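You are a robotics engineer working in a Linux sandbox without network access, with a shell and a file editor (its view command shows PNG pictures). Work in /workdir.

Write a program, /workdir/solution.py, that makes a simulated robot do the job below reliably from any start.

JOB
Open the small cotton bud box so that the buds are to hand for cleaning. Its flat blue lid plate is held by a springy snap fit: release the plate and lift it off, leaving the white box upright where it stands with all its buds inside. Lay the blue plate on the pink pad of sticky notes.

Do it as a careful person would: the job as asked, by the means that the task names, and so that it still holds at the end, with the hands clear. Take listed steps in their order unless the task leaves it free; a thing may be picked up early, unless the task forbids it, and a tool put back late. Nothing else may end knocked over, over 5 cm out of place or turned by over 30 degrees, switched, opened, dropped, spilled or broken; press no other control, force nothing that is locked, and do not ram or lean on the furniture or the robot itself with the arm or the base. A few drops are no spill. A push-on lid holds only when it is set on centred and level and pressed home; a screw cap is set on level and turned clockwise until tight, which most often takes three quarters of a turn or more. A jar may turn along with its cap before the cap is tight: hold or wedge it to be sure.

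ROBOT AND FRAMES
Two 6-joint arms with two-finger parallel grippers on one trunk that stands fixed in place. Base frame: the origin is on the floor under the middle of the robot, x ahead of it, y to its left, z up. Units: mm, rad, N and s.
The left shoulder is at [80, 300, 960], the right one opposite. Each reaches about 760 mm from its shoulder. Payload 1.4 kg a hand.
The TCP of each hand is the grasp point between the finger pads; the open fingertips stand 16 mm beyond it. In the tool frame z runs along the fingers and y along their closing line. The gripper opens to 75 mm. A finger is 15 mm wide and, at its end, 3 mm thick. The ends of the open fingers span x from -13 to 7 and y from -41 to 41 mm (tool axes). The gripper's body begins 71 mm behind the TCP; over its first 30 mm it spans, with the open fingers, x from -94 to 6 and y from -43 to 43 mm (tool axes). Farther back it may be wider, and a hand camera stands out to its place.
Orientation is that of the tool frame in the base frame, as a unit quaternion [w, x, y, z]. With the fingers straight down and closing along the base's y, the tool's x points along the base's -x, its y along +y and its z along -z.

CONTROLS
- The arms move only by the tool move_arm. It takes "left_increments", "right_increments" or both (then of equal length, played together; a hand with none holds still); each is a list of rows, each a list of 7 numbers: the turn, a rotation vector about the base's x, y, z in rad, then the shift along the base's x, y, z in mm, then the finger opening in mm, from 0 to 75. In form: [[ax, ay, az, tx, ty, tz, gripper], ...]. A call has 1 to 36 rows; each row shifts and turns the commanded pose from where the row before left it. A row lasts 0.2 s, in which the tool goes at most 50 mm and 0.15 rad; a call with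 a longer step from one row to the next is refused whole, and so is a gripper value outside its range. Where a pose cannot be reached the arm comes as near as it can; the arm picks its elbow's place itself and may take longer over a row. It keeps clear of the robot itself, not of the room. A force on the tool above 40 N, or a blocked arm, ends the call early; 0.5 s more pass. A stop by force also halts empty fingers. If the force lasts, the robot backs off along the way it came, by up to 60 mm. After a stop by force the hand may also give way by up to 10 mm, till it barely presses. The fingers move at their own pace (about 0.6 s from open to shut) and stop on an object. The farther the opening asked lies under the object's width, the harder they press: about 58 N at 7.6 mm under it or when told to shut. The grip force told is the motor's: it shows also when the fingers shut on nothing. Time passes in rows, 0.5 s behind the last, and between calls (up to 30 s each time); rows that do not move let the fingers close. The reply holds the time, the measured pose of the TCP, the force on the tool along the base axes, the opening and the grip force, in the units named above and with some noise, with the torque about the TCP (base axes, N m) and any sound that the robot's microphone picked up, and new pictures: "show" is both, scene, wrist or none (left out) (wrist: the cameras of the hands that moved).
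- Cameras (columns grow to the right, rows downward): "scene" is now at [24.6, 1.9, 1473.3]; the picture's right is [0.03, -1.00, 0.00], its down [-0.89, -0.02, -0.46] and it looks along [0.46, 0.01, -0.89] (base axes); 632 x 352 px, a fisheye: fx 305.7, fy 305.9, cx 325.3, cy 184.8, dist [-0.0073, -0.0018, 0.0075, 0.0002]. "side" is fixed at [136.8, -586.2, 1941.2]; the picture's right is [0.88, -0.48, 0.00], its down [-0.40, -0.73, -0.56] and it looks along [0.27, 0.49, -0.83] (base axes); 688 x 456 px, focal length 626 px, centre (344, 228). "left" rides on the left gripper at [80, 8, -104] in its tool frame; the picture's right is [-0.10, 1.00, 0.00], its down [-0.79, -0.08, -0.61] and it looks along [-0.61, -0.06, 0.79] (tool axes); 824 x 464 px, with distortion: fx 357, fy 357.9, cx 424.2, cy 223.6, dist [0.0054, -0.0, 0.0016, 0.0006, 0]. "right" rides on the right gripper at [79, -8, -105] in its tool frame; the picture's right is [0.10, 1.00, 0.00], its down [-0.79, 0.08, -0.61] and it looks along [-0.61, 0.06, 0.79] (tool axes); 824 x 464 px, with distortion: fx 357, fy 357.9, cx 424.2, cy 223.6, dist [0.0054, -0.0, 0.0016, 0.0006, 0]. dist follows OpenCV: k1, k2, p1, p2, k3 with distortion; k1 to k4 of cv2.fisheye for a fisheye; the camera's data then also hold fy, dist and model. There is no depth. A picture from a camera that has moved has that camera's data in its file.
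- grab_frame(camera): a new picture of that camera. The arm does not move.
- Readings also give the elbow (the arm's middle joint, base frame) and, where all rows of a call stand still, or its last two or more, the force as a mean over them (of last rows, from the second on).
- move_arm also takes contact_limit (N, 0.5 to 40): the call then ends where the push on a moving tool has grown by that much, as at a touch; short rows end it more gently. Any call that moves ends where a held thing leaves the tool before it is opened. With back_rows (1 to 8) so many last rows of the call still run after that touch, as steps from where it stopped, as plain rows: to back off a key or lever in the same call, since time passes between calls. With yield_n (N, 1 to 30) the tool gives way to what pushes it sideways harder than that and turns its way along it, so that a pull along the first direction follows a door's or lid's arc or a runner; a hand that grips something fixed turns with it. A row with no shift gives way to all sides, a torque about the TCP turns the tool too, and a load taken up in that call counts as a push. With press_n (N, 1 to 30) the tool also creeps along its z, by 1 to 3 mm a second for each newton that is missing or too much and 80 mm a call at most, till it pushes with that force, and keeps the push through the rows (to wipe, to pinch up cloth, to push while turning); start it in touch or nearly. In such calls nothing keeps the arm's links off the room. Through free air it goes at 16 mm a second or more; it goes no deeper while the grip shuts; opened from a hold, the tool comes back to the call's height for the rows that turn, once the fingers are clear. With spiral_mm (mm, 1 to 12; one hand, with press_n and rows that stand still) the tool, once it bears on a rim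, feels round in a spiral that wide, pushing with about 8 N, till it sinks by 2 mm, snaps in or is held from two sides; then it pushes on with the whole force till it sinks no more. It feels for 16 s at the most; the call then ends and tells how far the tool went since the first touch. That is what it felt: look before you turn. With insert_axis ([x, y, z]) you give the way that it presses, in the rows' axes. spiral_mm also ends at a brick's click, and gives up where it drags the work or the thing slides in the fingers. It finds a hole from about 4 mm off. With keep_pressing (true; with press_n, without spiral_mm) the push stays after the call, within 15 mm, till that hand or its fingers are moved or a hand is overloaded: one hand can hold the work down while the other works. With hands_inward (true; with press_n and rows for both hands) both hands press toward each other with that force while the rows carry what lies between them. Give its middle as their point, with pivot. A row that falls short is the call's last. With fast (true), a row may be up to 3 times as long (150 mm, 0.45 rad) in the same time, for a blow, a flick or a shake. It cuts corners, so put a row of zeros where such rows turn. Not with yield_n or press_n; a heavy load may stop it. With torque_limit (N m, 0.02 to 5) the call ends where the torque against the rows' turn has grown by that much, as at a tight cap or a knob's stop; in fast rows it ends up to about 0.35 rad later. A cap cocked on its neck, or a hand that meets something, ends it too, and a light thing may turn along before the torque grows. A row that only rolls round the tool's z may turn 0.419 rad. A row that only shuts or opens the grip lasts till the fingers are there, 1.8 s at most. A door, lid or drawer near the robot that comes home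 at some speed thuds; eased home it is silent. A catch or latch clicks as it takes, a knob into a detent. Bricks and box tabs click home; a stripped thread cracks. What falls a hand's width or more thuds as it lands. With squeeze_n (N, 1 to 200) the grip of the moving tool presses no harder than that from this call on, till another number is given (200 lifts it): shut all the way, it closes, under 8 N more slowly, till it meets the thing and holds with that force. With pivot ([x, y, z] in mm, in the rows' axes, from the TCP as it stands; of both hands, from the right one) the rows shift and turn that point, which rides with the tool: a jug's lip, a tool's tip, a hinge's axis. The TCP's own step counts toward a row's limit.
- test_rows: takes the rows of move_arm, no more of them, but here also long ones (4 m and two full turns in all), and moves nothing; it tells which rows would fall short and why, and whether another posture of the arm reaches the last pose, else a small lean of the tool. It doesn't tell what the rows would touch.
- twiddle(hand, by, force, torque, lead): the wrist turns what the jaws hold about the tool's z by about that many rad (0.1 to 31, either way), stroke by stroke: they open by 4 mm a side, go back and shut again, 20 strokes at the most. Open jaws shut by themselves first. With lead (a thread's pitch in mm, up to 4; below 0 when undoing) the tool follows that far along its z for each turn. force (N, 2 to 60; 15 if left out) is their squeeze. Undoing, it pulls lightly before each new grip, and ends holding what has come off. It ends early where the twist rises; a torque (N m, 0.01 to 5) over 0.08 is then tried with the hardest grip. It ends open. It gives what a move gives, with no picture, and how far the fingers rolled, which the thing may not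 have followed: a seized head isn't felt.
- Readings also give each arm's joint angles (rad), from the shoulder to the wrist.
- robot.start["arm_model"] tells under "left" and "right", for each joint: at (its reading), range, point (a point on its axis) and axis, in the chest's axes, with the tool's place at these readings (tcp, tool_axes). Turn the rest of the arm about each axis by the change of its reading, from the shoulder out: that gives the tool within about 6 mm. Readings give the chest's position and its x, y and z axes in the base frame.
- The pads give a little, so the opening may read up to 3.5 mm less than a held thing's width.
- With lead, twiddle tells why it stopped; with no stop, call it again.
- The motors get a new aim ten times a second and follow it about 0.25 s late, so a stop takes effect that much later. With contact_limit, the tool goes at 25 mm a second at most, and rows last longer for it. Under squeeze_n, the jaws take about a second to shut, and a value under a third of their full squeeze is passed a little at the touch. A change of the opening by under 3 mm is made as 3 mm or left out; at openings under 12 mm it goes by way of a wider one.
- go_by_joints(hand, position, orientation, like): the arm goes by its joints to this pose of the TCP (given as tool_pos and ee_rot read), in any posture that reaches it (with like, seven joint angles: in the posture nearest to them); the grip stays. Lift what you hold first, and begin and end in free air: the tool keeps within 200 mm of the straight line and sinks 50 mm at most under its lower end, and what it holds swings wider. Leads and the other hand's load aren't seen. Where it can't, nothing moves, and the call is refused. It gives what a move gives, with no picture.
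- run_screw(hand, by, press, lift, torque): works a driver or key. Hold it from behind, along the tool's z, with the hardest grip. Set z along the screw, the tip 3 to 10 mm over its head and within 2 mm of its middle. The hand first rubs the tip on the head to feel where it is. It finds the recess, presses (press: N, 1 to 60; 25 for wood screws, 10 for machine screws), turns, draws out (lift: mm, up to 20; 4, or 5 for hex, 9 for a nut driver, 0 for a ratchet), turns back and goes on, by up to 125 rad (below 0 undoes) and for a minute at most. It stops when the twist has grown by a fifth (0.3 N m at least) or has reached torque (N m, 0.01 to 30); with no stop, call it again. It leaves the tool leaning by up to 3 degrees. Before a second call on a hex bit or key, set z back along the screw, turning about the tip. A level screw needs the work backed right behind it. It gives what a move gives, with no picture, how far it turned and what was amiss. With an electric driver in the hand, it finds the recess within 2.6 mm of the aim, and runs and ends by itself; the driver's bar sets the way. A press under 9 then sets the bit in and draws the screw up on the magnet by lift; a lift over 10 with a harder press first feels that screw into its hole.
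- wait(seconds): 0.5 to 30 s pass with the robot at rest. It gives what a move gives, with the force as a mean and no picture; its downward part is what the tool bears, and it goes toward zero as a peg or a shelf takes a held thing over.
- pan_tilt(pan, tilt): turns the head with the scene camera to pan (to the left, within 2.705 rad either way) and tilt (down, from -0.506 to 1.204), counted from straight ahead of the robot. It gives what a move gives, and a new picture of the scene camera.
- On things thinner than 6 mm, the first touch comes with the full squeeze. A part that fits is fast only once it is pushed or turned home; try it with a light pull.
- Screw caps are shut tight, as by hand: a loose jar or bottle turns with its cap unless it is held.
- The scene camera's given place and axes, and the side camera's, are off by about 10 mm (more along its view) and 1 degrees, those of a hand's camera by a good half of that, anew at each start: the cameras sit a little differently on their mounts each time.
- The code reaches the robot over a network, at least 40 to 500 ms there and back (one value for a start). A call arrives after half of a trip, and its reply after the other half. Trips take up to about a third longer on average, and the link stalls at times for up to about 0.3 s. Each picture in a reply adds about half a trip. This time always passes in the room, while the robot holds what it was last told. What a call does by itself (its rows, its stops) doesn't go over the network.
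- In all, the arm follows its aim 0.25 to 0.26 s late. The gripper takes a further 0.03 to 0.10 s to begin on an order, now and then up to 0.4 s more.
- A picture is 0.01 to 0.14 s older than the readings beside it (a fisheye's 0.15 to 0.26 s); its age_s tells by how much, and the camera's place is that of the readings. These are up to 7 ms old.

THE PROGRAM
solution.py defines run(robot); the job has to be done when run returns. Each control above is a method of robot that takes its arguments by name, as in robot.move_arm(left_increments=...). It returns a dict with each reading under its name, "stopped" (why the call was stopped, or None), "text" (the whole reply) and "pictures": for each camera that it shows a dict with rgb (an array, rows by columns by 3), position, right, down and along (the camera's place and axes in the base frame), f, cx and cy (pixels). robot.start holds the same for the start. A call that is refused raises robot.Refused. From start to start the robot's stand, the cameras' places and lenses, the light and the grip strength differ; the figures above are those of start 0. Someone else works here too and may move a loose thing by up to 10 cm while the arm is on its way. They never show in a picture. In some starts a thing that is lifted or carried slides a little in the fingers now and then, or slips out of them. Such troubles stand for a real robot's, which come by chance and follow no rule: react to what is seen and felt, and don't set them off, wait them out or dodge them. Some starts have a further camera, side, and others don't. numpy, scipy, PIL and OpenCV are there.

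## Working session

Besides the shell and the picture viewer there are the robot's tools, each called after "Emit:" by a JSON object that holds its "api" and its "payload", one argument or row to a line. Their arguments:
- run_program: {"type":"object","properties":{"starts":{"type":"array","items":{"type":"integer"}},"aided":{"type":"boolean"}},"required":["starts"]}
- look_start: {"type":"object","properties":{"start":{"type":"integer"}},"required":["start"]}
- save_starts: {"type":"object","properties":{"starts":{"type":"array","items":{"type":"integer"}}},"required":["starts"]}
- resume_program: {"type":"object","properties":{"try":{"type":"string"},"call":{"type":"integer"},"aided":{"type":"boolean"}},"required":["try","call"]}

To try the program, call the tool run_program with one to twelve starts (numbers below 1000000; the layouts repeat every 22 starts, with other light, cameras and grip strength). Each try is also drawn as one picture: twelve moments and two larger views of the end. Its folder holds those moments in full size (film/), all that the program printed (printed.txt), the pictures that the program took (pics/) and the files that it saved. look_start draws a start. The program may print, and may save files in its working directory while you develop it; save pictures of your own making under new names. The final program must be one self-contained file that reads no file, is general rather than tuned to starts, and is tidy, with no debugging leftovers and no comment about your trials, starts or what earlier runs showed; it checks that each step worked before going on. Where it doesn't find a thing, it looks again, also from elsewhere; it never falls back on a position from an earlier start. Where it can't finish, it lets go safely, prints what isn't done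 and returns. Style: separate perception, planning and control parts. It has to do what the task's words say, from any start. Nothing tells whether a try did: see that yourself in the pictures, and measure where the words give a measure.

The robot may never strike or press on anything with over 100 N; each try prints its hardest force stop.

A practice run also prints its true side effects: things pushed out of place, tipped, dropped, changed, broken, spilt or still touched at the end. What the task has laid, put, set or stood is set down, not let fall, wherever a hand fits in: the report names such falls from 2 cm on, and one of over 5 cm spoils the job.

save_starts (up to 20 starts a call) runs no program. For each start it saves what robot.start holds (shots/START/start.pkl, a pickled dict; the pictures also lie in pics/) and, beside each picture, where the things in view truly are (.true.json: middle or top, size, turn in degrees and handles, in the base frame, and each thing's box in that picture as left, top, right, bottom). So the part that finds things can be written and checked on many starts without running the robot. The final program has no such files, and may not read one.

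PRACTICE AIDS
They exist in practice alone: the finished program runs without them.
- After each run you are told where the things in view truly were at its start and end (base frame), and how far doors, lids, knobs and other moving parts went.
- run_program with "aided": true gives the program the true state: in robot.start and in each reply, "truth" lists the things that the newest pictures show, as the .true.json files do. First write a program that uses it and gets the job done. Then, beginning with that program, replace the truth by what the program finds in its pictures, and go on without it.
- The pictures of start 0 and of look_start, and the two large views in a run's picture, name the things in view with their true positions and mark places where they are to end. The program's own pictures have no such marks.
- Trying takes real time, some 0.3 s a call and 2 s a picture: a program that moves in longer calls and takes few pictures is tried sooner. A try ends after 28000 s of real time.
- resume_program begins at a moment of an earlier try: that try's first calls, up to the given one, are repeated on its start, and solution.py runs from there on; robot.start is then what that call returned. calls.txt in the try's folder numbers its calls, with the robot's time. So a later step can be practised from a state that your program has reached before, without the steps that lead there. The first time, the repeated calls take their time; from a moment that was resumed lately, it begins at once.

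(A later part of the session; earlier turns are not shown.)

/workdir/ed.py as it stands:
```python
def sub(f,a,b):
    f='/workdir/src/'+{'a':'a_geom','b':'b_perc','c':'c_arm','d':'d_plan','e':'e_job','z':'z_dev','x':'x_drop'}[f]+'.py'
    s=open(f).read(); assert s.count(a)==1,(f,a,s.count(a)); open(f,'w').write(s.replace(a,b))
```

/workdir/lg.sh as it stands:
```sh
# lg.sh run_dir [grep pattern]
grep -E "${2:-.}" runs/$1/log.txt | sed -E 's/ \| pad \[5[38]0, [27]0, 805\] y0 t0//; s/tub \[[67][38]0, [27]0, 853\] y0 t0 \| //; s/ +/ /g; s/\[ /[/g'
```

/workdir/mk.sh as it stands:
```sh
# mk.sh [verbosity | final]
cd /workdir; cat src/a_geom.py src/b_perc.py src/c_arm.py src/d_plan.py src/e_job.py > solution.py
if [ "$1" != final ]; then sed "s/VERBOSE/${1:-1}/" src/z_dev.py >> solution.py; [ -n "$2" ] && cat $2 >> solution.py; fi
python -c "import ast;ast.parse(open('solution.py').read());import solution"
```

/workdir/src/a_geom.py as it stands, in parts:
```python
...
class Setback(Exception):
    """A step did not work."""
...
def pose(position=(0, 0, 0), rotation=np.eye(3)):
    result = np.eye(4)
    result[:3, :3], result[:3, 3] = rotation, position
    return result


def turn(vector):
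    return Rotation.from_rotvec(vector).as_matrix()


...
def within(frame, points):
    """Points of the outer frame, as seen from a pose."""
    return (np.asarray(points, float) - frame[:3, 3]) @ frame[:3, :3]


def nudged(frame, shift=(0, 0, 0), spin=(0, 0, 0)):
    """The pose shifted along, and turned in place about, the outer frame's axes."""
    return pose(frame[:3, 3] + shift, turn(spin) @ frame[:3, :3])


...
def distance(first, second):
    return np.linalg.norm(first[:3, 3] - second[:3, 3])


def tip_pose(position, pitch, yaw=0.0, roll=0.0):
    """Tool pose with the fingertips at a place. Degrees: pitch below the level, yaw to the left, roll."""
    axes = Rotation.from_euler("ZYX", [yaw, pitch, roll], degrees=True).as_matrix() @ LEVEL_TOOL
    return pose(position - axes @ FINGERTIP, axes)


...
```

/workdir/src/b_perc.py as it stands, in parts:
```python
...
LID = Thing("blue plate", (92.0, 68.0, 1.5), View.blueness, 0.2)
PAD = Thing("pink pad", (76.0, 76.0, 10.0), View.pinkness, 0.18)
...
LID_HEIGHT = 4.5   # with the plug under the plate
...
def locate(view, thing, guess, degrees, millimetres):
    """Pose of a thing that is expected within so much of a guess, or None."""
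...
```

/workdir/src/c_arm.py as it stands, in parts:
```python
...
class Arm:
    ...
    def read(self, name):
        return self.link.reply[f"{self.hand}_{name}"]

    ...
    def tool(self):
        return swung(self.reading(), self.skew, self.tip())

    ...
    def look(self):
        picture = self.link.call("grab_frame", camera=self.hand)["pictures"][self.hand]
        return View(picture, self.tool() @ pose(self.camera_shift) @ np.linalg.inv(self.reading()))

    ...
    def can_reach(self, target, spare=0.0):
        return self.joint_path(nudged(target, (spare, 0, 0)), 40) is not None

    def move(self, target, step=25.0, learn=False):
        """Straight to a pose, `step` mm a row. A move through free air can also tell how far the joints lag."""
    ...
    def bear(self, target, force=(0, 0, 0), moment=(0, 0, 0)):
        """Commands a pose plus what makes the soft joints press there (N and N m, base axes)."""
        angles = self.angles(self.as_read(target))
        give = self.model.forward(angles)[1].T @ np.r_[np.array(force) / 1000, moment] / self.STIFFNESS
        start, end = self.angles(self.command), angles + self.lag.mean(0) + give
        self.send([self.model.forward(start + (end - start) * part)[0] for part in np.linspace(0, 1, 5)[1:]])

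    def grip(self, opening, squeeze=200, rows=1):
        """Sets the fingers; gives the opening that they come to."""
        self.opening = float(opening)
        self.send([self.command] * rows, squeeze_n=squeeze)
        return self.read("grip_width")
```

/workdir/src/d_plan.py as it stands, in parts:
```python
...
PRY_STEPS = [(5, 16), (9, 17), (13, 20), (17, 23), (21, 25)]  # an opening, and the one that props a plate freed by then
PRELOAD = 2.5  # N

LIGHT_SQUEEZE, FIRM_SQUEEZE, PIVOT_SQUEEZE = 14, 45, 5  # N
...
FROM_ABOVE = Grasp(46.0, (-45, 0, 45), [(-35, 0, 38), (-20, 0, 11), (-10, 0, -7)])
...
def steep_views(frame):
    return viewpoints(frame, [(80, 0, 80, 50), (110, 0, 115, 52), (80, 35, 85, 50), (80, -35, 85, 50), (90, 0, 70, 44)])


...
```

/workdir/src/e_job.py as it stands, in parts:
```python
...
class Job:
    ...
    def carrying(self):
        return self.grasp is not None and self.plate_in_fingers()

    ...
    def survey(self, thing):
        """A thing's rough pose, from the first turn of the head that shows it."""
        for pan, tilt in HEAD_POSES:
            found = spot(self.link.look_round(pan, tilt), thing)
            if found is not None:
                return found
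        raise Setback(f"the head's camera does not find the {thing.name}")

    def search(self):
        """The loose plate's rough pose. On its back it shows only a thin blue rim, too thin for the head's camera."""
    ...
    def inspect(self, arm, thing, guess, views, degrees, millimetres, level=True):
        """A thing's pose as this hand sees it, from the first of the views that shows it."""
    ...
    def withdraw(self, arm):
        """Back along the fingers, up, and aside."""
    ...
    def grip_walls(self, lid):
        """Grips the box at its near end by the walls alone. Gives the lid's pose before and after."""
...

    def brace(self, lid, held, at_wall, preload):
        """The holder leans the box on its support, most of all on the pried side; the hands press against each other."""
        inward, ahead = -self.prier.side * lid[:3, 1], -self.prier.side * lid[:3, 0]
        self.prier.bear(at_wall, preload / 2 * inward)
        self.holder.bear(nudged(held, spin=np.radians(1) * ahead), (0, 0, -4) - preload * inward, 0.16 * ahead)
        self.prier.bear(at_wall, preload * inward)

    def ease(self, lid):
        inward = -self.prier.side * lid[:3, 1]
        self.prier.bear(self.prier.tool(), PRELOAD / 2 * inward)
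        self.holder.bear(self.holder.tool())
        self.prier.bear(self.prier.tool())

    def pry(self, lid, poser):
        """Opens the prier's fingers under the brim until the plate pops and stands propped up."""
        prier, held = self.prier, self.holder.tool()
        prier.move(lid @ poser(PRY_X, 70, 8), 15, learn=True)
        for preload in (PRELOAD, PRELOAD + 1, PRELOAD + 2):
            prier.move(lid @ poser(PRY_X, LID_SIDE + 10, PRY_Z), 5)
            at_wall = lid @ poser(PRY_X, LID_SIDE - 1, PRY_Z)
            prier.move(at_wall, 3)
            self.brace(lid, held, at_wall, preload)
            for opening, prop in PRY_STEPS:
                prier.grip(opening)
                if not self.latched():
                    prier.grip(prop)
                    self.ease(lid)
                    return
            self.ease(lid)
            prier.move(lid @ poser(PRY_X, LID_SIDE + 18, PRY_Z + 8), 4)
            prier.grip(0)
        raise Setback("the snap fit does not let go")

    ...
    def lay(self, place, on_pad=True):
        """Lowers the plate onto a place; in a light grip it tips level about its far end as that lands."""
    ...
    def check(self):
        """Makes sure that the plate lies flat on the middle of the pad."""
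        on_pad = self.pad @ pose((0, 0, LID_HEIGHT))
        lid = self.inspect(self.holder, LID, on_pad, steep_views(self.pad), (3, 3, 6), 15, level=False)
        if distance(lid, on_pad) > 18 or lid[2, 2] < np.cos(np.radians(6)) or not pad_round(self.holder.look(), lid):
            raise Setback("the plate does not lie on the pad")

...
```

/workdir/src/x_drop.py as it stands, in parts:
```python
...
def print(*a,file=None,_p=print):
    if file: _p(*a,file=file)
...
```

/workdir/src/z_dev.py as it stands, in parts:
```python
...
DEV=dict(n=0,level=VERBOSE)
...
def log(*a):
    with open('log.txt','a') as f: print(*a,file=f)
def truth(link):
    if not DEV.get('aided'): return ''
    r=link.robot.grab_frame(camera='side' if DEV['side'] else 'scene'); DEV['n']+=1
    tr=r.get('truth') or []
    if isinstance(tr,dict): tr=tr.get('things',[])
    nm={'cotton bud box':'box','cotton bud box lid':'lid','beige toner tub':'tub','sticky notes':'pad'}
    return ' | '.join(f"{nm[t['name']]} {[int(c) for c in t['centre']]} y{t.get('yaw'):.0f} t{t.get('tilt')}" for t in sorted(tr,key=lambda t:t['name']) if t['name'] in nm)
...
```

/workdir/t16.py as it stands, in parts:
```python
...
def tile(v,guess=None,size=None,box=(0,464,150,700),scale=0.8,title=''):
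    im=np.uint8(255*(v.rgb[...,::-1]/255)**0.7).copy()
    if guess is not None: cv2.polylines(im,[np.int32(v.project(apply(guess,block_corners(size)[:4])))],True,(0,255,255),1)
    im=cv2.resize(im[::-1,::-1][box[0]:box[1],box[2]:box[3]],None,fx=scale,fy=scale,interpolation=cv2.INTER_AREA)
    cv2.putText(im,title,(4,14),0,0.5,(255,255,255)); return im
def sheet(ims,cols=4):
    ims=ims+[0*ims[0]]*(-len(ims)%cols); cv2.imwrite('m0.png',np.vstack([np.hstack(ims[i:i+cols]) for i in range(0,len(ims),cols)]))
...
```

View /workdir/m0.png

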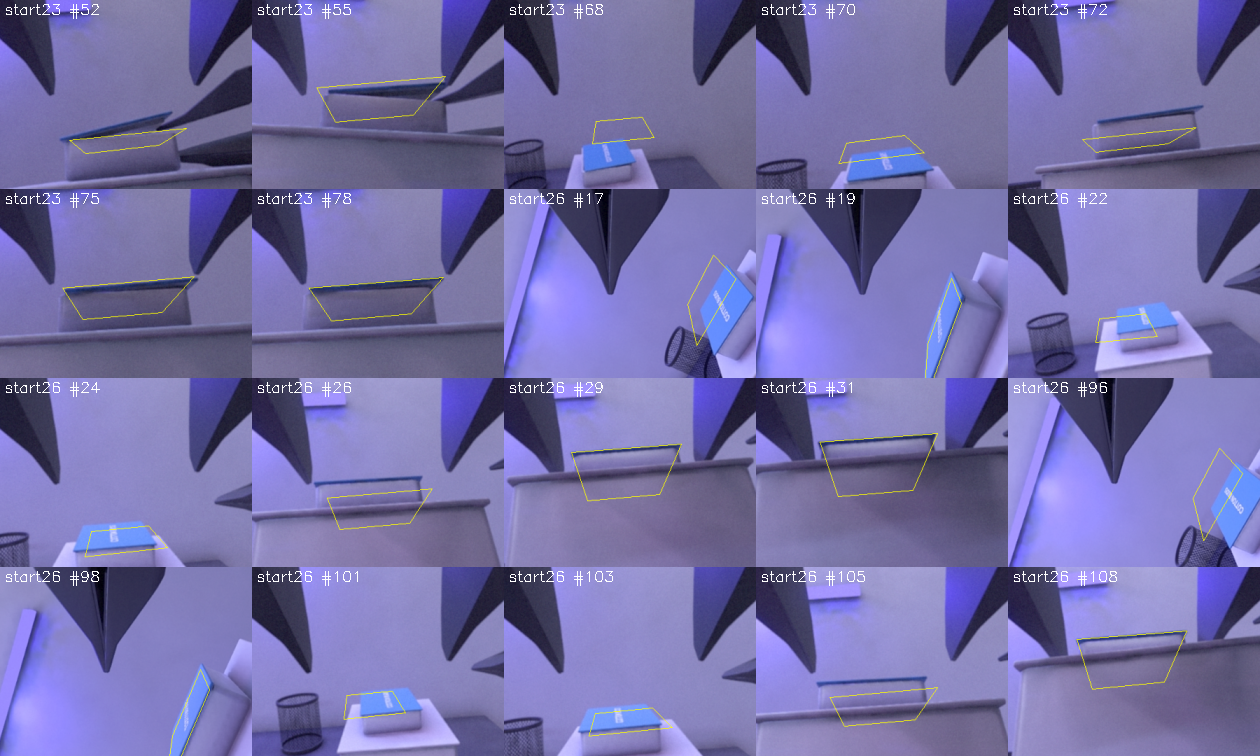

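```bash
cd /workdir && cat > st.py <<'E'
import sys,glob,re
for d in sorted(sum((glob.glob(f'runs/{a}') for a in sys.argv[1:]),[])):
    try: L=open(d+'/log.txt').read().splitlines()
    except OSError: continue
    o=[]
    for i,l in enumerate(L):
        if l.startswith('== brace'): o.append('|')
        if 'heard' in l:
            nx=next((x for x in L[i+1:] if 'heard' not in x),'').split()
            o.append(l.split('heard:')[1].strip()+'@'+' '.join(nx[:3]))
        if '!!' in l: o.append(l.strip()[:50])
    w=[re.search(r'-> ([\d.]+)',l).group(1) for l in L if re.search(r'grip \w+ 5[58].0 ->',l)]
    pa=[l.split('angles')[1].strip() for l in L if 'pry angles' in l][1:2]
    print(d[5:],*pa,'edges',sum(' edge ' in l for l in L),' '.join(o),' w',' '.join(w[:4]))
E
python st.py '04[3-6]*'
```

```text
043_start11 [ 2. 54. 78.] edges 7 pop@grip left 55.0 | !! take_from_desk: the plate is not where it was !! take_from_desk: the plate is not where it was !! take_from_desk: the plate is not where it was  w 65.7 65.4 67.6 67.3
043_start12 [ 2. 46. 74.] edges 7 | pop@grip right 13 !! take_from_desk: the plate is not where it was !! take_from_desk: the plate is not where it was !! take_from_desk: the plate is not where it was  w 65.6 65.0 67.4 67.0
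043_start13 [ 2. 54. 78.] edges 6 | pop@grip right 17 thud@grip left 75.0 !! take_from_desk: the plate lies out of reach !! take_from_desk: the plate lies out of reach !! take_from_desk: the plate lies out of reach  w 65.5 65.1 67.4 66.9
043_start14 [ 2. 50. 76.] edges 8 | pop@grip right 13 thud, thud@== withdraw #78  w 65.7 65.0 67.3 66.9
043_start15 [ 2. 54. 78.] edges 7 | pop@grip right 17 !! take_from_desk: the plate is not where it was !! take_from_desk: the plate is not where it was !! take_from_desk: the plate is not where it was  w 65.5 65.1 67.5 66.8
043_start16 [ 2. 54. 78.] edges 7 | pop@grip right 13 !! take_from_desk: the plate is not where it was !! take_from_desk: the plate is not where it was !! take_from_desk: the plate is not where it was  w 65.6 65.1 67.4 66.9
044_start11 [ 2. 54. 78.] edges 9 pop@grip left 55.0 | thud@grip left 75.0 thud@grip left 75.0  w 65.7 65.4 67.6 66.9
044_start12 [ 2. 46. 74.] edges 10 | pop@grip right 13 !! withdraw: the left hand cannot reach [454.  22. !! withdraw: the left hand cannot reach [454.  22. !! withdraw: the left hand cannot reach [454.  22.  w 65.6 65.0 67.6 67.0
044_start13 [ 2. 54. 78.] edges 6 | pop@grip right 17 thud@grip left 75.0  w 65.5 65.1 67.4 67.2
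044_start15 [ 2. 54. 78.] edges 7 pop@grip left 55.0 | !! withdraw: the left hand cannot reach [ 422.   4 !! withdraw: the left hand cannot reach [ 422.   4 !! withdraw: the left hand cannot reach [ 422.   4  w 65.8 65.1 67.5 66.8
045_start12 [ 2. 46. 74.] edges 7 | pop@grip right 13  w 65.6 65.0 67.4 67.0
045_start15 [ 2. 54. 78.] edges 9 pop@grip left 58.0 | thud@grip left 75.0  w 65.5 65.1 67.5 66.8
045_start16 [ 2. 54. 78.] edges 7 | pop@grip right 13 thud@== withdraw #75  w 65.7 65.1 67.7 67.0
045_start17 [ 2. 54. 78.] edges 8 pop@grip left 55.0 | snap@grip right 5 pop@grip right 17  w 65.6 65.0 67.5 66.9
045_start18 [ 2. 54. 78.] edges 7 pop@grip left 58.0 | thud@grip left 75.0 thud@== withdraw #149  w 65.8 65.3 67.6 66.9
045_start19 [ 2. 54. 78.] edges 7 pop@grip left 55.0 | snap@grip right 5 pop@grip right 17 !! take_from_desk: the plate is not where it was !! take_from_desk: the plate is not where it was !! take_from_desk: the plate is not where it was  w 65.5 65.0 67.5 67.0
046_start22 [ 2. 54. 78.] edges 8 | pop@grip right 13  w 65.7 65.0 67.6 67.1
046_start23 [ 2. 46. 74.] edges 9 | pop@grip right 13 !! take_from_box: the plate is not where it was  w 65.6 65.1 67.1 66.8
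046_start24 [ 2. 54. 78.] edges 8 | pop@grip right 17  w 65.6 65.0 67.5 66.9
046_start25 [ 2. 54. 78.] edges 10 pop@grip left 58.0 |  w 66.4 65.7 65.3 67.4
046_start26 [ 2. 46. 74.] edges 13 | | | !! pry: the snap fit does not let go !! release: the snap fit does not let go pop@grip left 58.0 |  w 66.0 65.3 65.8 65.1
046_start27 [ 2. 54. 78.] edges 8 | pop@grip right 13  w 65.5 65.0 67.7 67.0
046_start28 [ 2. 54. 78.] edges 6 | pop@grip right 17  w 65.7 65.2 67.7 67.1
046_start29 [ 2. 46. 74.] edges 7 | pop@grip right 13  w 65.6 65.1 67.2 67.0
046_start30 [ 2. 54. 78.] edges 7 pop@grip left 58.0 |  w 65.8 65.2 67.6 67.0
046_start31 [ 2. 54. 78.] edges 7 | pop@grip right 5  w 65.8 65.1 67.3 67.2
046_start32 [ 2. 46. 74.] edges 6 | pop@grip right 13  w 65.8 65.0 67.7 67.2
046_start33 [ 2. 54. 78.] edges 7 | pop@grip right 13  w 65.5 65.2 67.3 67.0
```

```bash
cd /workdir && python - <<'E'
from ed import sub
sub('e','''        before, lid = self.grip_walls(lid)
        self.pry(prier_lid @ pose(within(before, lid[:3, 3]) * (1, 1, 0)), poser)
''','''        before, lid = self.grip_walls(lid)
        prier_lid = prier_lid @ pose(within(before, lid[:3, 3]) * (1, 1, 0))
        seen = locate(self.prier.look(), LID, prier_lid, 3, 20)
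        if seen is not None and distance(seen, prier_lid) > 15:
            raise Setback("the box has been moved")
        self.pry(prier_lid, poser)
''')
sub('d','''def landing_arc(''','''def landing_place(arm, pad):
    """Where the plate is to lie: square with the pad if the arm reaches that, else turned as suits the arm."""
    turned = [pose(pad[:3, 3], turn([0, 0, np.radians(-yaw * arm.side)])) for yaw in (0, 15, 30, 45)]
    for place in [pad] + turned:
        if all(arm.can_reach(place @ tip_pose((-10, 0, z), FROM_ABOVE.pitch)) for z in (0, 60)):
            return place
    raise Setback("the pad lies out of reach")


def landing_arc(''')
sub('e','''    def find_pad(self):
        """Looks for the pad where it was last seen, and failing that all round."""
        holder = self.holder
        try:
            pad = self.inspect(holder, PAD, self.pad, steep_views(self.pad), (5, 5, 10), 45)
        except Setback:
            if not self.carrying():
                raise
            self.withdraw(holder)
            pad = self.survey(PAD)
            pad = self.inspect(holder, PAD, pad, steep_views(pad), (5, 5, 10), 45)
        self.pad = self.inspect(holder, PAD, pad, steep_views(pad), (2, 2, 3), 10)
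''','''    def sight_on_pad(self, pad):
        for degrees, millimetres in (((5, 5, 10), 45), ((2, 2, 3), 10)):
            views = steep_views(landing_place(self.holder, pad))
            pad = self.inspect(self.holder, PAD, pad, views, degrees, millimetres)
        return pad

    def find_pad(self):
        """Looks for the pad where it was last seen, and failing that all round."""
        try:
            self.pad = self.sight_on_pad(self.pad)
        except Setback:
            if not self.carrying():
                raise
            self.withdraw(self.holder)
            self.pad = self.sight_on_pad(self.survey(PAD))
''')
sub('e','''    def check(self):
        """Makes sure that the plate lies flat on the middle of the pad."""
        on_pad = self.pad @ pose((0, 0, LID_HEIGHT))
        lid = self.inspect(self.holder, LID, on_pad, steep_views(self.pad), (3, 3, 6), 15, level=False)''','''    def check(self, place):
        """Makes sure that the plate lies flat on the middle of the pad."""
        on_pad = place @ pose((0, 0, LID_HEIGHT))
        lid = self.inspect(self.holder, LID, on_pad, steep_views(place), (3, 3, 6), 15, level=False)''')
sub('e','''        self.lay(self.pad)
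        self.check()
''','''        place = landing_place(self.holder, self.pad)
        self.lay(place)
        self.check(place)
''')
sub('e',"self.lay(self.pad @ pose((0, 0, -PAD.size[2])), on_pad=False)","self.lay(nudged(landing_place(self.holder, self.pad), (0, 0, -PAD.size[2])), on_pad=False)")
E
cat > src/x_move.py <<'E'


# ======== moved-thing test (development only): the right hand pushes things while the job is not looking
import random
def true_of(job,name):
    for cam in (['side'] if DEV['side'] else [])+['scene']:
        r=job.link.robot.grab_frame(camera=cam); DEV['n']+=1; tr=r.get('truth') or []
        if isinstance(tr,dict): tr=tr.get('things',[])
        for t in tr:
            if t['name']==name: return t
def push_pad(job,rnd):
    a=job.prier; a.grip(0); pad=job.inspect(a,PAD,job.pad,steep_views(pose(job.pad[:3,3])),(5,5,10),45); pad=job.inspect(a,PAD,pad,steep_views(pose(pad[:3,3])),(2,2,3),10)
    s=rnd.choice((1,-1)); dx=rnd.uniform(-16,0); d=rnd.uniform(55,85); c=pad[:3,3]
    at=lambda y,z: tip_pose(c+(dx,y,z),52,20)
    if not a.can_reach(at(55,30)): s=1
    a.move(at(-s*52,30),12); a.move(at(-s*52,-9),6); a.move(at(-s*40+s*d,-9),8); a.move(at(-s*46+s*d,30),8); job.withdraw(a)
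    log('MOVED pad',truth(job.link))
_fp=Job.find_pad; _lay=Job.lay
def find_pad(job):
    rnd=DEV.setdefault('rnd',random.Random(int(job.link.reply['time_s']*100)))
    if not DEV.get('moved'):
        DEV['moved']=True
        if rnd.random()<0.5:
            job.withdraw(job.holder); push_pad(job,rnd)
        else:
            _fp(job); v=job.holder.tool(); job.withdraw(job.holder); push_pad(job,rnd); job.holder.move(v); log('MOVED late'); return
    _fp(job)
Job.find_pad=find_pad
E
sh mk.sh 1 src/x_move.py
```

```text
(no output)
```

Emit:
{"api": "run_program", "payload": {
  "starts": [22,23,24,26,27],
  "aided": true
}}

```text
start 22: the program ran to its end; ended at 188 s after 118 calls; force stops 0; side effects: none; picture: runs/047_start22/film.png
truly, at the start (base frame, mm): cotton bud box middle [680.0, 70.0, 921.0], turned 0.0 degrees; black USB plug middle [543.0, 243.0, 804.0], turned -59.0 degrees; black USB lead middle [568.0, 411.0, 802.0]; sticky notes middle [530.0, 70.0, 805.0], turned 0.0 degrees; second white USB plug middle [644.0, 489.0, 804.0], turned -23.0 degrees; inspection lamp switch middle [530.0, 590.0, 822.0], turned to 0.0 degrees (shut 0.0, open 14.0); white USB lead middle [524.0, 605.0, 809.0]; toner tub lid middle [680.0, 70.0, 907.0], turned 0.0 degrees; cotton bud box lid middle [680.0, 70.0, 932.0], turned 0.0 degrees; beige toner tub middle [680.0, 70.0, 853.0], turned 0.0 degrees; inspection lamp middle [600.0, 623.0, 955.0], turned 20.0 degrees; second black USB plug middle [786.0, 334.0, 804.0], turned -42.0 degrees; dark grey laptop middle [564.0, 280.0, 521.0], turned -90.0 degrees; black laptop lid middle [568.0, 242.0, 510.0], turned to -0.0 degrees (shut 0.0, open 135.0); black laptop middle [568.0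, 242.0, 497.0], turned -91.0 degrees
truly, at the end (base frame, mm): cotton bud box middle [681.0, 74.0, 921.0], turned 1.0 degrees; cotton bud middle [681.0, 88.0, 916.0], turned 1.0 degrees; cotton bud middle [680.0, 79.0, 916.0], turned 0.0 degrees; cotton bud middle [682.0, 70.0, 916.0], turned 2.0 degrees; toner tub lid middle [679.0, 71.0, 907.0], turned 0.0 degrees; cotton bud middle [681.0, 61.0, 916.0], turned 1.0 degrees; cotton bud middle [681.0, 52.0, 916.0], turned 0.0 degrees; black USB plug middle [543.0, 243.0, 804.0], turned -59.0 degrees; cotton bud box lid middle [526.0, 120.0, 812.0], turned 10.0 degrees; sticky notes middle [523.0, 120.0, 805.0], turned 10.0 degrees; beige toner tub middle [679.0, 71.0, 853.0], turned 0.0 degrees; black USB lead middle [568.0, 411.0, 802.0]; second black USB plug middle [786.0, 334.0, 804.0], turned -42.0 degrees; pen pot middle [860.0, 250.0, 849.0], turned 0.0 degrees; second white USB plug middle [644.0, 489.0, 804.0], turned -23.0 degrees; inspection lamp middle [600.0, 623.0, 955.0], turned 20.0 degrees
truly, parts that move: inspection lamp switch turns from 0 (shut) to 14 (open) degrees: 0 at the start, 0 to 0 on the way, 0 at the end; black laptop lid turns from 0 (shut) to 135 (open) degrees: -0 at the start, -0 to -0 on the way, -0 at the end; dark grey laptop lid turns from 0 (shut) to 135 (open) degrees: 92 at the start, 92 to 92 on the way, 92 at the end
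Done: the box is open and its plate lies on the pad.

start 23: the program ran to its end; ended at 171 s after 118 calls; force stops 0; side effects: sticky notes was pushed out of place; picture: runs/047_start23/film.png
truly, at the start (base frame, mm): cotton bud box middle [730.0, 20.0, 921.0], turned 0.0 degrees; black USB plug middle [593.0, 193.0, 804.0], turned -59.0 degrees; black USB lead middle [618.0, 361.0, 802.0]; inspection lamp switch middle [580.0, 540.0, 822.0], turned to 0.0 degrees (shut 0.0, open 14.0); white USB lead middle [574.0, 555.0, 809.0]; second white USB plug middle [694.0, 439.0, 804.0], turned -23.0 degrees; sticky notes middle [580.0, 20.0, 805.0], turned 0.0 degrees; inspection lamp middle [650.0, 573.0, 955.0], turned 20.0 degrees; dark grey laptop lid middle [715.0, 229.0, 627.0], turned to 92.0 degrees (shut 0.0, open 135.0); dark grey laptop middle [614.0, 230.0, 521.0], turned -90.0 degrees; toner tub lid middle [730.0, 20.0, 907.0], turned 0.0 degrees; cotton bud box lid middle [730.0, 20.0, 932.0], turned 0.0 degrees; beige toner tub middle [730.0, 20.0, 853.0], turned 0.0 degrees; second black USB plug middle [836.0, 284.0, 804.0], turned -42.0 degrees
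truly, at the end (base frame, mm): cotton bud box middle [731.0, 24.0, 921.0], turned 0.0 degrees; black USB plug middle [593.0, 193.0, 804.0], turned -59.0 degrees; cotton bud box lid middle [589.0, 95.0, 812.0], turned -6.0 degrees; cotton bud middle [731.0, 38.0, 916.0], turned 0.0 degrees; cotton bud middle [730.0, 28.0, 916.0], turned -1.0 degrees; sticky notes middle [584.0, 89.0, 805.0], turned -7.0 degrees; black USB lead middle [618.0, 361.0, 802.0]; cotton bud middle [732.0, 20.0, 916.0], turned 1.0 degrees; toner tub lid middle [730.0, 20.0, 907.0], turned 0.0 degrees; cotton bud middle [731.0, 11.0, 916.0], turned 0.0 degrees; cotton bud middle [730.0, 1.0, 916.0], turned -1.0 degrees; beige toner tub middle [730.0, 20.0, 853.0], turned 0.0 degrees; second white USB plug middle [694.0, 439.0, 804.0], turned -23.0 degrees; inspection lamp middle [650.0, 573.0, 955.0], turned 20.0 degrees; second black USB plug middle [836.0, 284.0, 804.0], turned -42.0 degrees; inspection lamp switch middle [580.0, 540.0, 822.0], turned to 0.0 degrees (shut 0.0, open 14.0)
truly, parts that move: inspection lamp switch turns from 0 (shut) to 14 (open) degrees: 0 at the start, 0 to 0 on the way, 0 at the end; dark grey laptop lid turns from 0 (shut) to 135 (open) degrees: 92 at the start, 92 to 92 on the way, 92 at the end; black laptop lid turns from 0 (shut) to 135 (open) degrees: -0 at the start, -0 to -0 on the way, -0 at the end
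Done: the box is open and its plate lies on the pad.

start 24: the program ran to its end; ended at 171 s after 121 calls; force stops 0; side effects: sticky notes was pushed out of place; picture: runs/047_start24/film.png
truly, at the start (base frame, mm): cotton bud box middle [680.0, 20.0, 921.0], turned 0.0 degrees; black USB plug middle [543.0, 193.0, 804.0], turned -59.0 degrees; black USB lead middle [568.0, 361.0, 802.0]; inspection lamp switch middle [530.0, 540.0, 822.0], turned to 0.0 degrees (shut 0.0, open 14.0); second white USB plug middle [644.0, 439.0, 804.0], turned -23.0 degrees; white USB lead middle [524.0, 555.0, 809.0]; sticky notes middle [530.0, 20.0, 805.0], turned 0.0 degrees; inspection lamp middle [600.0, 573.0, 955.0], turned 20.0 degrees; second black USB plug middle [786.0, 284.0, 804.0], turned -42.0 degrees; toner tub lid middle [680.0, 20.0, 907.0], turned 0.0 degrees; cotton bud box lid middle [680.0, 20.0, 932.0], turned 0.0 degrees; beige toner tub middle [680.0, 20.0, 853.0], turned 0.0 degrees; dark grey laptop middle [564.0, 230.0, 521.0], turned -90.0 degrees; black laptop lid middle [568.0, 192.0, 510.0], turned to -0.0 degrees (shut 0.0, open 135.0); black laptop middle [568.0, 192.0, 497.0], turned -91.0 degrees
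truly, at the end (base frame, mm): cotton bud box middle [682.0, 21.0, 921.0], turned 1.0 degrees; black USB plug middle [543.0, 193.0, 804.0], turned -59.0 degrees; cotton bud middle [682.0, 35.0, 916.0], turned 1.0 degrees; cotton bud middle [681.0, 25.0, 916.0], turned 0.0 degrees; cotton bud middle [683.0, 17.0, 916.0], turned 2.0 degrees; toner tub lid middle [681.0, 20.0, 907.0], turned 0.0 degrees; black USB lead middle [568.0, 361.0, 802.0]; cotton bud middle [682.0, 8.0, 916.0], turned 2.0 degrees; cotton bud middle [681.0, -2.0, 916.0], turned 1.0 degrees; cotton bud box lid middle [552.0, -53.0, 812.0], turned 0.0 degrees; beige toner tub middle [681.0, 20.0, 853.0], turned 0.0 degrees; sticky notes middle [551.0, -51.0, 805.0], turned 27.0 degrees; second white USB plug middle [644.0, 439.0, 804.0], turned -23.0 degrees; second black USB plug middle [786.0, 284.0, 804.0], turned -42.0 degrees; pen pot middle [860.0, 200.0, 849.0], turned 0.0 degrees; inspection lamp middle [600.0, 573.0, 955.0], turned 20.0 degrees
truly, parts that move: inspection lamp switch turns from 0 (shut) to 14 (open) degrees: 0 at the start, 0 to 0 on the way, 0 at the end; black laptop lid turns from 0 (shut) to 135 (open) degrees: -0 at the start, -0 to -0 on the way, -0 at the end; dark grey laptop lid turns from 0 (shut) to 135 (open) degrees: 92 at the start, 92 to 92 on the way, 92 at the end
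Setback: the pad is no longer under the plate.
Done: the box is open and its plate lies on the pad.

start 26: the program ran to its end; ended at 274 s after 215 calls; force stops 0; side effects: sticky notes was pushed out of place; picture: runs/047_start26/film.png
truly, at the start (base frame, mm): cotton bud box middle [730.0, 20.0, 921.0], turned 0.0 degrees; black USB plug middle [593.0, 193.0, 804.0], turned -59.0 degrees; black USB lead middle [618.0, 361.0, 802.0]; inspection lamp switch middle [580.0, 540.0, 822.0], turned to 0.0 degrees (shut 0.0, open 14.0); white USB lead middle [574.0, 555.0, 809.0]; second white USB plug middle [694.0, 439.0, 804.0], turned -23.0 degrees; sticky notes middle [580.0, 20.0, 805.0], turned 0.0 degrees; inspection lamp middle [650.0, 573.0, 955.0], turned 20.0 degrees; dark grey laptop lid middle [715.0, 229.0, 627.0], turned to 92.0 degrees (shut 0.0, open 135.0); dark grey laptop middle [614.0, 230.0, 521.0], turned -90.0 degrees; toner tub lid middle [730.0, 20.0, 907.0], turned 0.0 degrees; cotton bud box lid middle [730.0, 20.0, 932.0], turned 0.0 degrees; beige toner tub middle [730.0, 20.0, 853.0], turned 0.0 degrees; second black USB plug middle [836.0, 284.0, 804.0], turned -42.0 degrees; black laptop lid middle [618.0, 192.0, 510.0], turned to -0.0 degrees (shut 0.0, open 135.0)
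truly, at the end (base frame, mm): cotton bud box middle [736.0, 31.0, 921.0], turned 2.0 degrees; black USB plug middle [593.0, 193.0, 804.0], turned -59.0 degrees; black USB lead middle [618.0, 361.0, 802.0]; toner tub lid middle [732.0, 18.0, 907.0], turned 0.0 degrees; cotton bud box lid middle [597.0, -33.0, 812.0], turned 2.0 degrees; sticky notes middle [598.0, -31.0, 805.0], turned 25.0 degrees; beige toner tub middle [732.0, 18.0, 853.0], turned 0.0 degrees; second black USB plug middle [836.0, 284.0, 804.0], turned -42.0 degrees; inspection lamp middle [650.0, 573.0, 955.0], turned 20.0 degrees; pen pot middle [910.0, 200.0, 849.0], turned 0.0 degrees; white USB lead middle [574.0, 555.0, 809.0]
truly, parts that move: inspection lamp switch turns from 0 (shut) to 14 (open) degrees: 0 at the start, 0 to 0 on the way, 0 at the end; dark grey laptop lid turns from 0 (shut) to 135 (open) degrees: 92 at the start, 92 to 92 on the way, 92 at the end; black laptop lid turns from 0 (shut) to 135 (open) degrees: -0 at the start, -0 to -0 on the way, -0 at the end
Setback: the snap fit does not let go.
Setback: the pad is no longer under the plate.
Done: the box is open and its plate lies on the pad.

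start 27: the program ran to its end; ended at 171 s after 119 calls; force stops 0; side effects: sticky notes was pushed out of place; picture: runs/047_start27/film.png
truly, at the start (base frame, mm): cotton bud box middle [680.0, 20.0, 921.0], turned 0.0 degrees; black USB plug middle [543.0, 193.0, 804.0], turned -59.0 degrees; black USB lead middle [568.0, 361.0, 802.0]; inspection lamp switch middle [530.0, 540.0, 822.0], turned to 0.0 degrees (shut 0.0, open 14.0); second white USB plug middle [644.0, 439.0, 804.0], turned -23.0 degrees; white USB lead middle [524.0, 555.0, 809.0]; sticky notes middle [530.0, 20.0, 805.0], turned 0.0 degrees; inspection lamp middle [600.0, 573.0, 955.0], turned 20.0 degrees; second black USB plug middle [786.0, 284.0, 804.0], turned -42.0 degrees; toner tub lid middle [680.0, 20.0, 907.0], turned 0.0 degrees; cotton bud box lid middle [680.0, 20.0, 932.0], turned 0.0 degrees; beige toner tub middle [680.0, 20.0, 853.0], turned 0.0 degrees; dark grey laptop middle [564.0, 230.0, 521.0], turned -90.0 degrees; black laptop lid middle [568.0, 192.0, 510.0], turned to -0.0 degrees (shut 0.0, open 135.0); black laptop middle [568.0, 192.0, 497.0], turned -91.0 degrees
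truly, at the end (base frame, mm): cotton bud box middle [682.0, 20.0, 921.0], turned 1.0 degrees; black USB plug middle [543.0, 193.0, 804.0], turned -59.0 degrees; cotton bud middle [681.0, 34.0, 916.0], turned 1.0 degrees; cotton bud middle [680.0, 24.0, 916.0], turned 0.0 degrees; cotton bud middle [683.0, 16.0, 916.0], turned 2.0 degrees; toner tub lid middle [680.0, 19.0, 907.0], turned 0.0 degrees; cotton bud box lid middle [541.0, 93.0, 812.0], turned -9.0 degrees; cotton bud middle [682.0, 7.0, 916.0], turned 1.0 degrees; sticky notes middle [542.0, 92.0, 805.0], turned -14.0 degrees; black USB lead middle [568.0, 361.0, 802.0]; cotton bud middle [681.0, -3.0, 916.0], turned 0.0 degrees; beige toner tub middle [680.0, 19.0, 853.0], turned 0.0 degrees; second white USB plug middle [644.0, 439.0, 804.0], turned -23.0 degrees; second black USB plug middle [786.0, 284.0, 804.0], turned -42.0 degrees; inspection lamp middle [600.0, 573.0, 955.0], turned 20.0 degrees; pen pot middle [860.0, 200.0, 849.0], turned 0.0 degrees
truly, parts that move: inspection lamp switch turns from 0 (shut) to 14 (open) degrees: 0 at the start, 0 to 0 on the way, 0 at the end; black laptop lid turns from 0 (shut) to 135 (open) degrees: -0 at the start, -0 to -0 on the way, -0 at the end; dark grey laptop lid turns from 0 (shut) to 135 (open) degrees: 92 at the start, 92 to 92 on the way, 92 at the end
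Done: the box is open and its plate lies on the pad.
```

```bash
cd /workdir && for s in 22 23 24 26 27; do sh lg.sh 047_start$s | grep -A1 '== grip_walls' | cut -c1-170; done; sh lg.sh 047_start26 | sed -n '/spot pink/,/!! pry/p' | cut -c1-190 | grep -vE 'bear|grip right (5|9|13|17) ' | head -40
```

```text
== grip_walls #36 t54 tub [679, 71, 853] y0 t0 | box [680, 70, 921] y1 t0 | lid [680, 70, 932] y1 t0
 locate blue plate #38 t54 None
== grip_walls #38 t52 box [730, 20, 921] y0 t0 | lid [730, 21, 931] y-1 t0
 locate blue plate #40 t52 None
== grip_walls #36 t48 box [681, 20, 921] y0 t0 | lid [681, 20, 932] y0 t0
 locate blue plate #38 t48 None
== grip_walls #36 t48 box [731, 19, 921] y1 t0 | lid [731, 19, 932] y1 t0
 locate blue plate #38 t48 None
--
== grip_walls #130 t162 tub [732, 18, 853] y0 t0 | box [736, 24, 921] y3 t0 | lid [736, 24, 931] y4 t0
 locate blue plate #132 t162 None
== grip_walls #36 t48 box [681, 19, 921] y0 t0 | lid [681, 19, 932] y0 t0
 locate blue plate #38 t48 None
 spot pink pad [596.8 14.1 821. ] [0. 0. 0.]
 grip left 75.0 -> 75.0 g0.1 #14 t16 tip [573.2 225.4 1063.2] 
 grip right 0 -> 0.0 g44.3 #15 t17 tip [573.2 -226.8 1065.5] 
 locate blue plate #17 t20 [737. 23.3 939.6] [-0.2 -0.9 -0. ] moved [25.3 8. -29.1] tip [-140. -14.7 115.4]
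 -> [735.2 23.7 937.5] skew right [0.2 0.9 0. ]
 pry angles [2. 46. 74.]
 locate blue plate #19 t22 [737.7 20.5 938.3] [0.2 -0.6 -1.2] moved [2.5 -3.2 0.8] tip [-56.2 -18.4 57. ]
 -> [737.1 20.3 937.6] skew right [0.1 1.5 -0. ]
 pry angles [2. 46. 74.]
== sight_with_prier #20 t24 
 locate blue plate #22 t27 [735.2 -3.9 949.2] [-4. -1.6 -3.4] moved [-1.3 -24.3 11.6] tip [-177.3 11.1 70.5]
 -> [733.5 1. 942.8] skew left [4. 1.5 0.1]
 locate blue plate #24 t28 [734.7 8.4 949.1] [0.7 -0.7 -3.5] moved [0.8 7.5 6.3] tip [-119.1 -6.9 51.5]
 -> [734.1 7.8 947.6] skew left [3.4 2.2 0. ]
 edge #26 t32 moved [-7.5 6.8 7.1] roll 2.1 tip [-64.8 -5.8 -7. ] [9.2 -0.4 -1.8]
 edge #29 t35 moved [-1. 0.4 -0.4] roll 1.9 tip [-50.8 -1.1 -22.3] [9.3 0. 0.4]
 edge #32 t39 moved [-0.4 0.2 0.2] roll 1.8 tip [-50.1 -0.8 -22.3] [9.3 0.1 0.4]
 slide [7.5 -0.4 -2.2] -> [683.4 18. 930.8]
 edge #34 t40 moved [0.2 0.2 0. ] roll 1.9 tip [-42.5 -1.4 -23.8] [9.1 0.1 0.1]
 grip left 58.0 -> 66.0 g13.3 #35 t47 tip [684.2 18. 931. ] 
 grip left 55.0 -> 65.3 g58.6 #36 t48 tip [684.2 18.1 931. ] 
== grip_walls #36 t48 box [731, 19, 921] y1 t0 | lid [731, 19, 932] y1 t0
 locate blue plate #38 t48 None
== brace #44 t58 box [731, 20, 921] y1 t1 | lid [731, 20, 932] y1 t1
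 grip right 21 -> 20.2 g0.1 #50 t64 tip [733.4 -13.1 931.4] 
== ease #53 t68 box [734, 21, 929] y2 t1 | lid [733, 21, 940] y2 t1
 grip right 0 -> 0.0 g44.4 #56 t71 tip [733. -31.8 929.8] 
== brace #61 t78 tub [730, 19, 853] y0 t0 | box [732, 20, 921] y1 t1 | lid [732, 20, 932] y2 t1
 grip right 21 -> 20.5 g0.1 #67 t83 tip [730.3 -8.5 933. ] 
== ease #70 t88 tub [731, 19, 853] y0 t0 | box [735, 24, 931] y2 t2 | lid [735, 24, 942] y2 t2
 grip right 0 -> 0.0 g41.6 #73 t91 tip [732.6 -30.9 927.8] 
== brace #78 t98 tub [731, 18, 853] y0 t0 | box [732, 23, 922] y2 t1 | lid [732, 23, 933] y2 t1
 grip right 21 -> 20.5 g0.1 #84 t103 tip [729. -5.5 935.1] 
== ease #87 t107 tub [732, 18, 853] y0 t0 | box [735, 26, 933] y2 t3 | lid [735, 26, 944] y3 t3
 grip right 0 -> 0.0 g39.5 #90 t110 tip [731.3 -32. 929.1] 
 !! pry: the snap fit does not let go
 spot pink pad [597.1 13.7 819.6] [0. 0. 2.2]
 grip left 75.0 -> 75.0 g0.1 #104 t130 tip [573.7 228.7 1073. ] 
 grip right 0 -> 0.0 g39.5 #105 t130 tip [572.7 -228.2 1072.8] 
 locate blue plate #107 t134 [739.9 29.3 935.7] [-0.1 0.4 2.4] moved [29.3 9.6 -38.1] tip [-145.3 -24.4 122.4]
```

```bash
cd /workdir && python - <<'E'
from ed import sub
sub('d','''PRELOAD = 2.5  # N
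''','''PRY_LOADS = [(6.0, 2.5), (9.0, 3.5), (12.0, 4.5)]  # N, for each try: the box down on its support, the prier on the wall
PRY_LEVER = 0.036  # m, from the box's middle to where the brim is lifted
''')
sub('e','''    def brace(self, lid, held, at_wall, preload):''','''    def brace(self, lid, held, at_wall, weight, preload):''')
sub('e',"(0, 0, -4) - preload * inward, 0.16 * ahead)","(0, 0, -weight) - preload * inward, weight * PRY_LEVER * ahead)")
sub('e','''    def ease(self, lid):
        inward = -self.prier.side * lid[:3, 1]
        self.prier.bear(self.prier.tool(), PRELOAD / 2 * inward)''','''    def ease(self, lid, preload):
        inward = -self.prier.side * lid[:3, 1]
        self.prier.bear(self.prier.tool(), preload / 2 * inward)''')
sub('e',"for preload in (PRELOAD, PRELOAD + 1, PRELOAD + 2):","for weight, preload in PRY_LOADS:")
sub('e',"self.brace(lid, held, at_wall, preload)","self.brace(lid, held, at_wall, weight, preload)")
sub('e','''                    self.ease(lid)
                    return
            self.ease(lid)
''','''                    self.ease(lid, preload)
                    return
            self.ease(lid, preload)
''')
from t16 import *
V=views('047_start22',38,38)+views('047_start23',40,40)+views('047_start26',38,38)
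sheet([tile(v,g,LID.size,box=(0,464,0,824),scale=0.5,title=f'{p[9:16]} #{n}') for n,k,p,v,g in V],3)
E
sh mk.sh 3
```

```text
(no output)
```

View /workdir/m0.png

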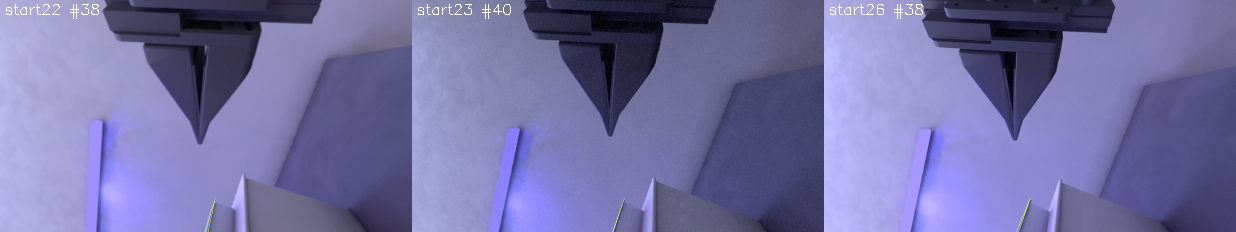

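Emit:
{"api": "run_program", "payload": {
  "starts": [26,24],
  "aided": true
}}

```text
start 26: the program ran to its end; ended at 218 s after 206 calls; force stops 0; side effects: none; picture: runs/048_start26/film.png
truly, at the start (base frame, mm): cotton bud box middle [730.0, 20.0, 921.0], turned 0.0 degrees; black USB plug middle [593.0, 193.0, 804.0], turned -59.0 degrees; black USB lead middle [618.0, 361.0, 802.0]; inspection lamp switch middle [580.0, 540.0, 822.0], turned to 0.0 degrees (shut 0.0, open 14.0); white USB lead middle [574.0, 555.0, 809.0]; second white USB plug middle [694.0, 439.0, 804.0], turned -23.0 degrees; sticky notes middle [580.0, 20.0, 805.0], turned 0.0 degrees; inspection lamp middle [650.0, 573.0, 955.0], turned 20.0 degrees; dark grey laptop lid middle [715.0, 229.0, 627.0], turned to 92.0 degrees (shut 0.0, open 135.0); dark grey laptop middle [614.0, 230.0, 521.0], turned -90.0 degrees; toner tub lid middle [730.0, 20.0, 907.0], turned 0.0 degrees; cotton bud box lid middle [730.0, 20.0, 932.0], turned 0.0 degrees; beige toner tub middle [730.0, 20.0, 853.0], turned 0.0 degrees; second black USB plug middle [836.0, 284.0, 804.0], turned -42.0 degrees; black laptop lid middle [618.0, 192.0, 510.0], turned to -0.0 degrees (shut 0.0, open 135.0)
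truly, at the end (base frame, mm): cotton bud box middle [738.0, 29.0, 921.0], turned -1.0 degrees; black USB plug middle [593.0, 193.0, 804.0], turned -59.0 degrees; black USB lead middle [618.0, 361.0, 802.0]; toner tub lid middle [727.0, 19.0, 907.0], turned -1.0 degrees; cotton bud box lid middle [592.0, 15.0, 812.0], turned -2.0 degrees; sticky notes middle [580.0, 20.0, 805.0], turned 0.0 degrees; beige toner tub middle [727.0, 19.0, 853.0], turned -1.0 degrees; second black USB plug middle [836.0, 284.0, 804.0], turned -42.0 degrees; inspection lamp middle [650.0, 573.0, 955.0], turned 20.0 degrees; pen pot middle [910.0, 200.0, 849.0], turned 0.0 degrees; white USB lead middle [574.0, 555.0, 809.0]
truly, parts that move: inspection lamp switch turns from 0 (shut) to 14 (open) degrees: 0 at the start, 0 to 0 on the way, 0 at the end; dark grey laptop lid turns from 0 (shut) to 135 (open) degrees: 92 at the start, 92 to 92 on the way, 92 at the end; black laptop lid turns from 0 (shut) to 135 (open) degrees: -0 at the start, -0 to -0 on the way, -0 at the end
Setback: the left arm was stopped (stopped in row 4 (left hand): the arm was blocked (hand on something outside); the commanded pose is now the measured one).
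Done: the box is open and its plate lies on the pad.

start 24: the program ran to its end; ended at 140 s after 122 calls; force stops 0; side effects: none; picture: runs/048_start24/film.png
truly, at the start (base frame, mm): cotton bud box middle [680.0, 20.0, 921.0], turned 0.0 degrees; black USB plug middle [543.0, 193.0, 804.0], turned -59.0 degrees; black USB lead middle [568.0, 361.0, 802.0]; inspection lamp switch middle [530.0, 540.0, 822.0], turned to 0.0 degrees (shut 0.0, open 14.0); second white USB plug middle [644.0, 439.0, 804.0], turned -23.0 degrees; white USB lead middle [524.0, 555.0, 809.0]; sticky notes middle [530.0, 20.0, 805.0], turned 0.0 degrees; inspection lamp middle [600.0, 573.0, 955.0], turned 20.0 degrees; second black USB plug middle [786.0, 284.0, 804.0], turned -42.0 degrees; toner tub lid middle [680.0, 20.0, 907.0], turned 0.0 degrees; cotton bud box lid middle [680.0, 20.0, 932.0], turned 0.0 degrees; beige toner tub middle [680.0, 20.0, 853.0], turned 0.0 degrees; dark grey laptop middle [564.0, 230.0, 521.0], turned -90.0 degrees; black laptop lid middle [568.0, 192.0, 510.0], turned to -0.0 degrees (shut 0.0, open 135.0); black laptop middle [568.0, 192.0, 497.0], turned -91.0 degrees
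truly, at the end (base frame, mm): cotton bud box middle [682.0, 21.0, 921.0], turned 0.0 degrees; black USB plug middle [543.0, 193.0, 804.0], turned -59.0 degrees; cotton bud middle [682.0, 35.0, 916.0], turned 0.0 degrees; cotton bud middle [681.0, 25.0, 916.0], turned -1.0 degrees; cotton bud middle [683.0, 17.0, 916.0], turned 1.0 degrees; toner tub lid middle [680.0, 20.0, 907.0], turned 0.0 degrees; black USB lead middle [568.0, 361.0, 802.0]; cotton bud middle [682.0, 8.0, 916.0], turned 0.0 degrees; cotton bud middle [681.0, -2.0, 916.0], turned 0.0 degrees; beige toner tub middle [680.0, 20.0, 853.0], turned 0.0 degrees; cotton bud box lid middle [538.0, 14.0, 812.0], turned -1.0 degrees; sticky notes middle [530.0, 20.0, 805.0], turned 0.0 degrees; second white USB plug middle [644.0, 439.0, 804.0], turned -23.0 degrees; second black USB plug middle [786.0, 284.0, 804.0], turned -42.0 degrees; pen pot middle [860.0, 200.0, 849.0], turned 0.0 degrees; inspection lamp middle [600.0, 573.0, 955.0], turned 20.0 degrees
truly, parts that move: inspection lamp switch turns from 0 (shut) to 14 (open) degrees: 0 at the start, 0 to 0 on the way, 0 at the end; black laptop lid turns from 0 (shut) to 135 (open) degrees: -0 at the start, -0 to -0 on the way, -0 at the end
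Done: the box is open and its plate lies on the pad.
```

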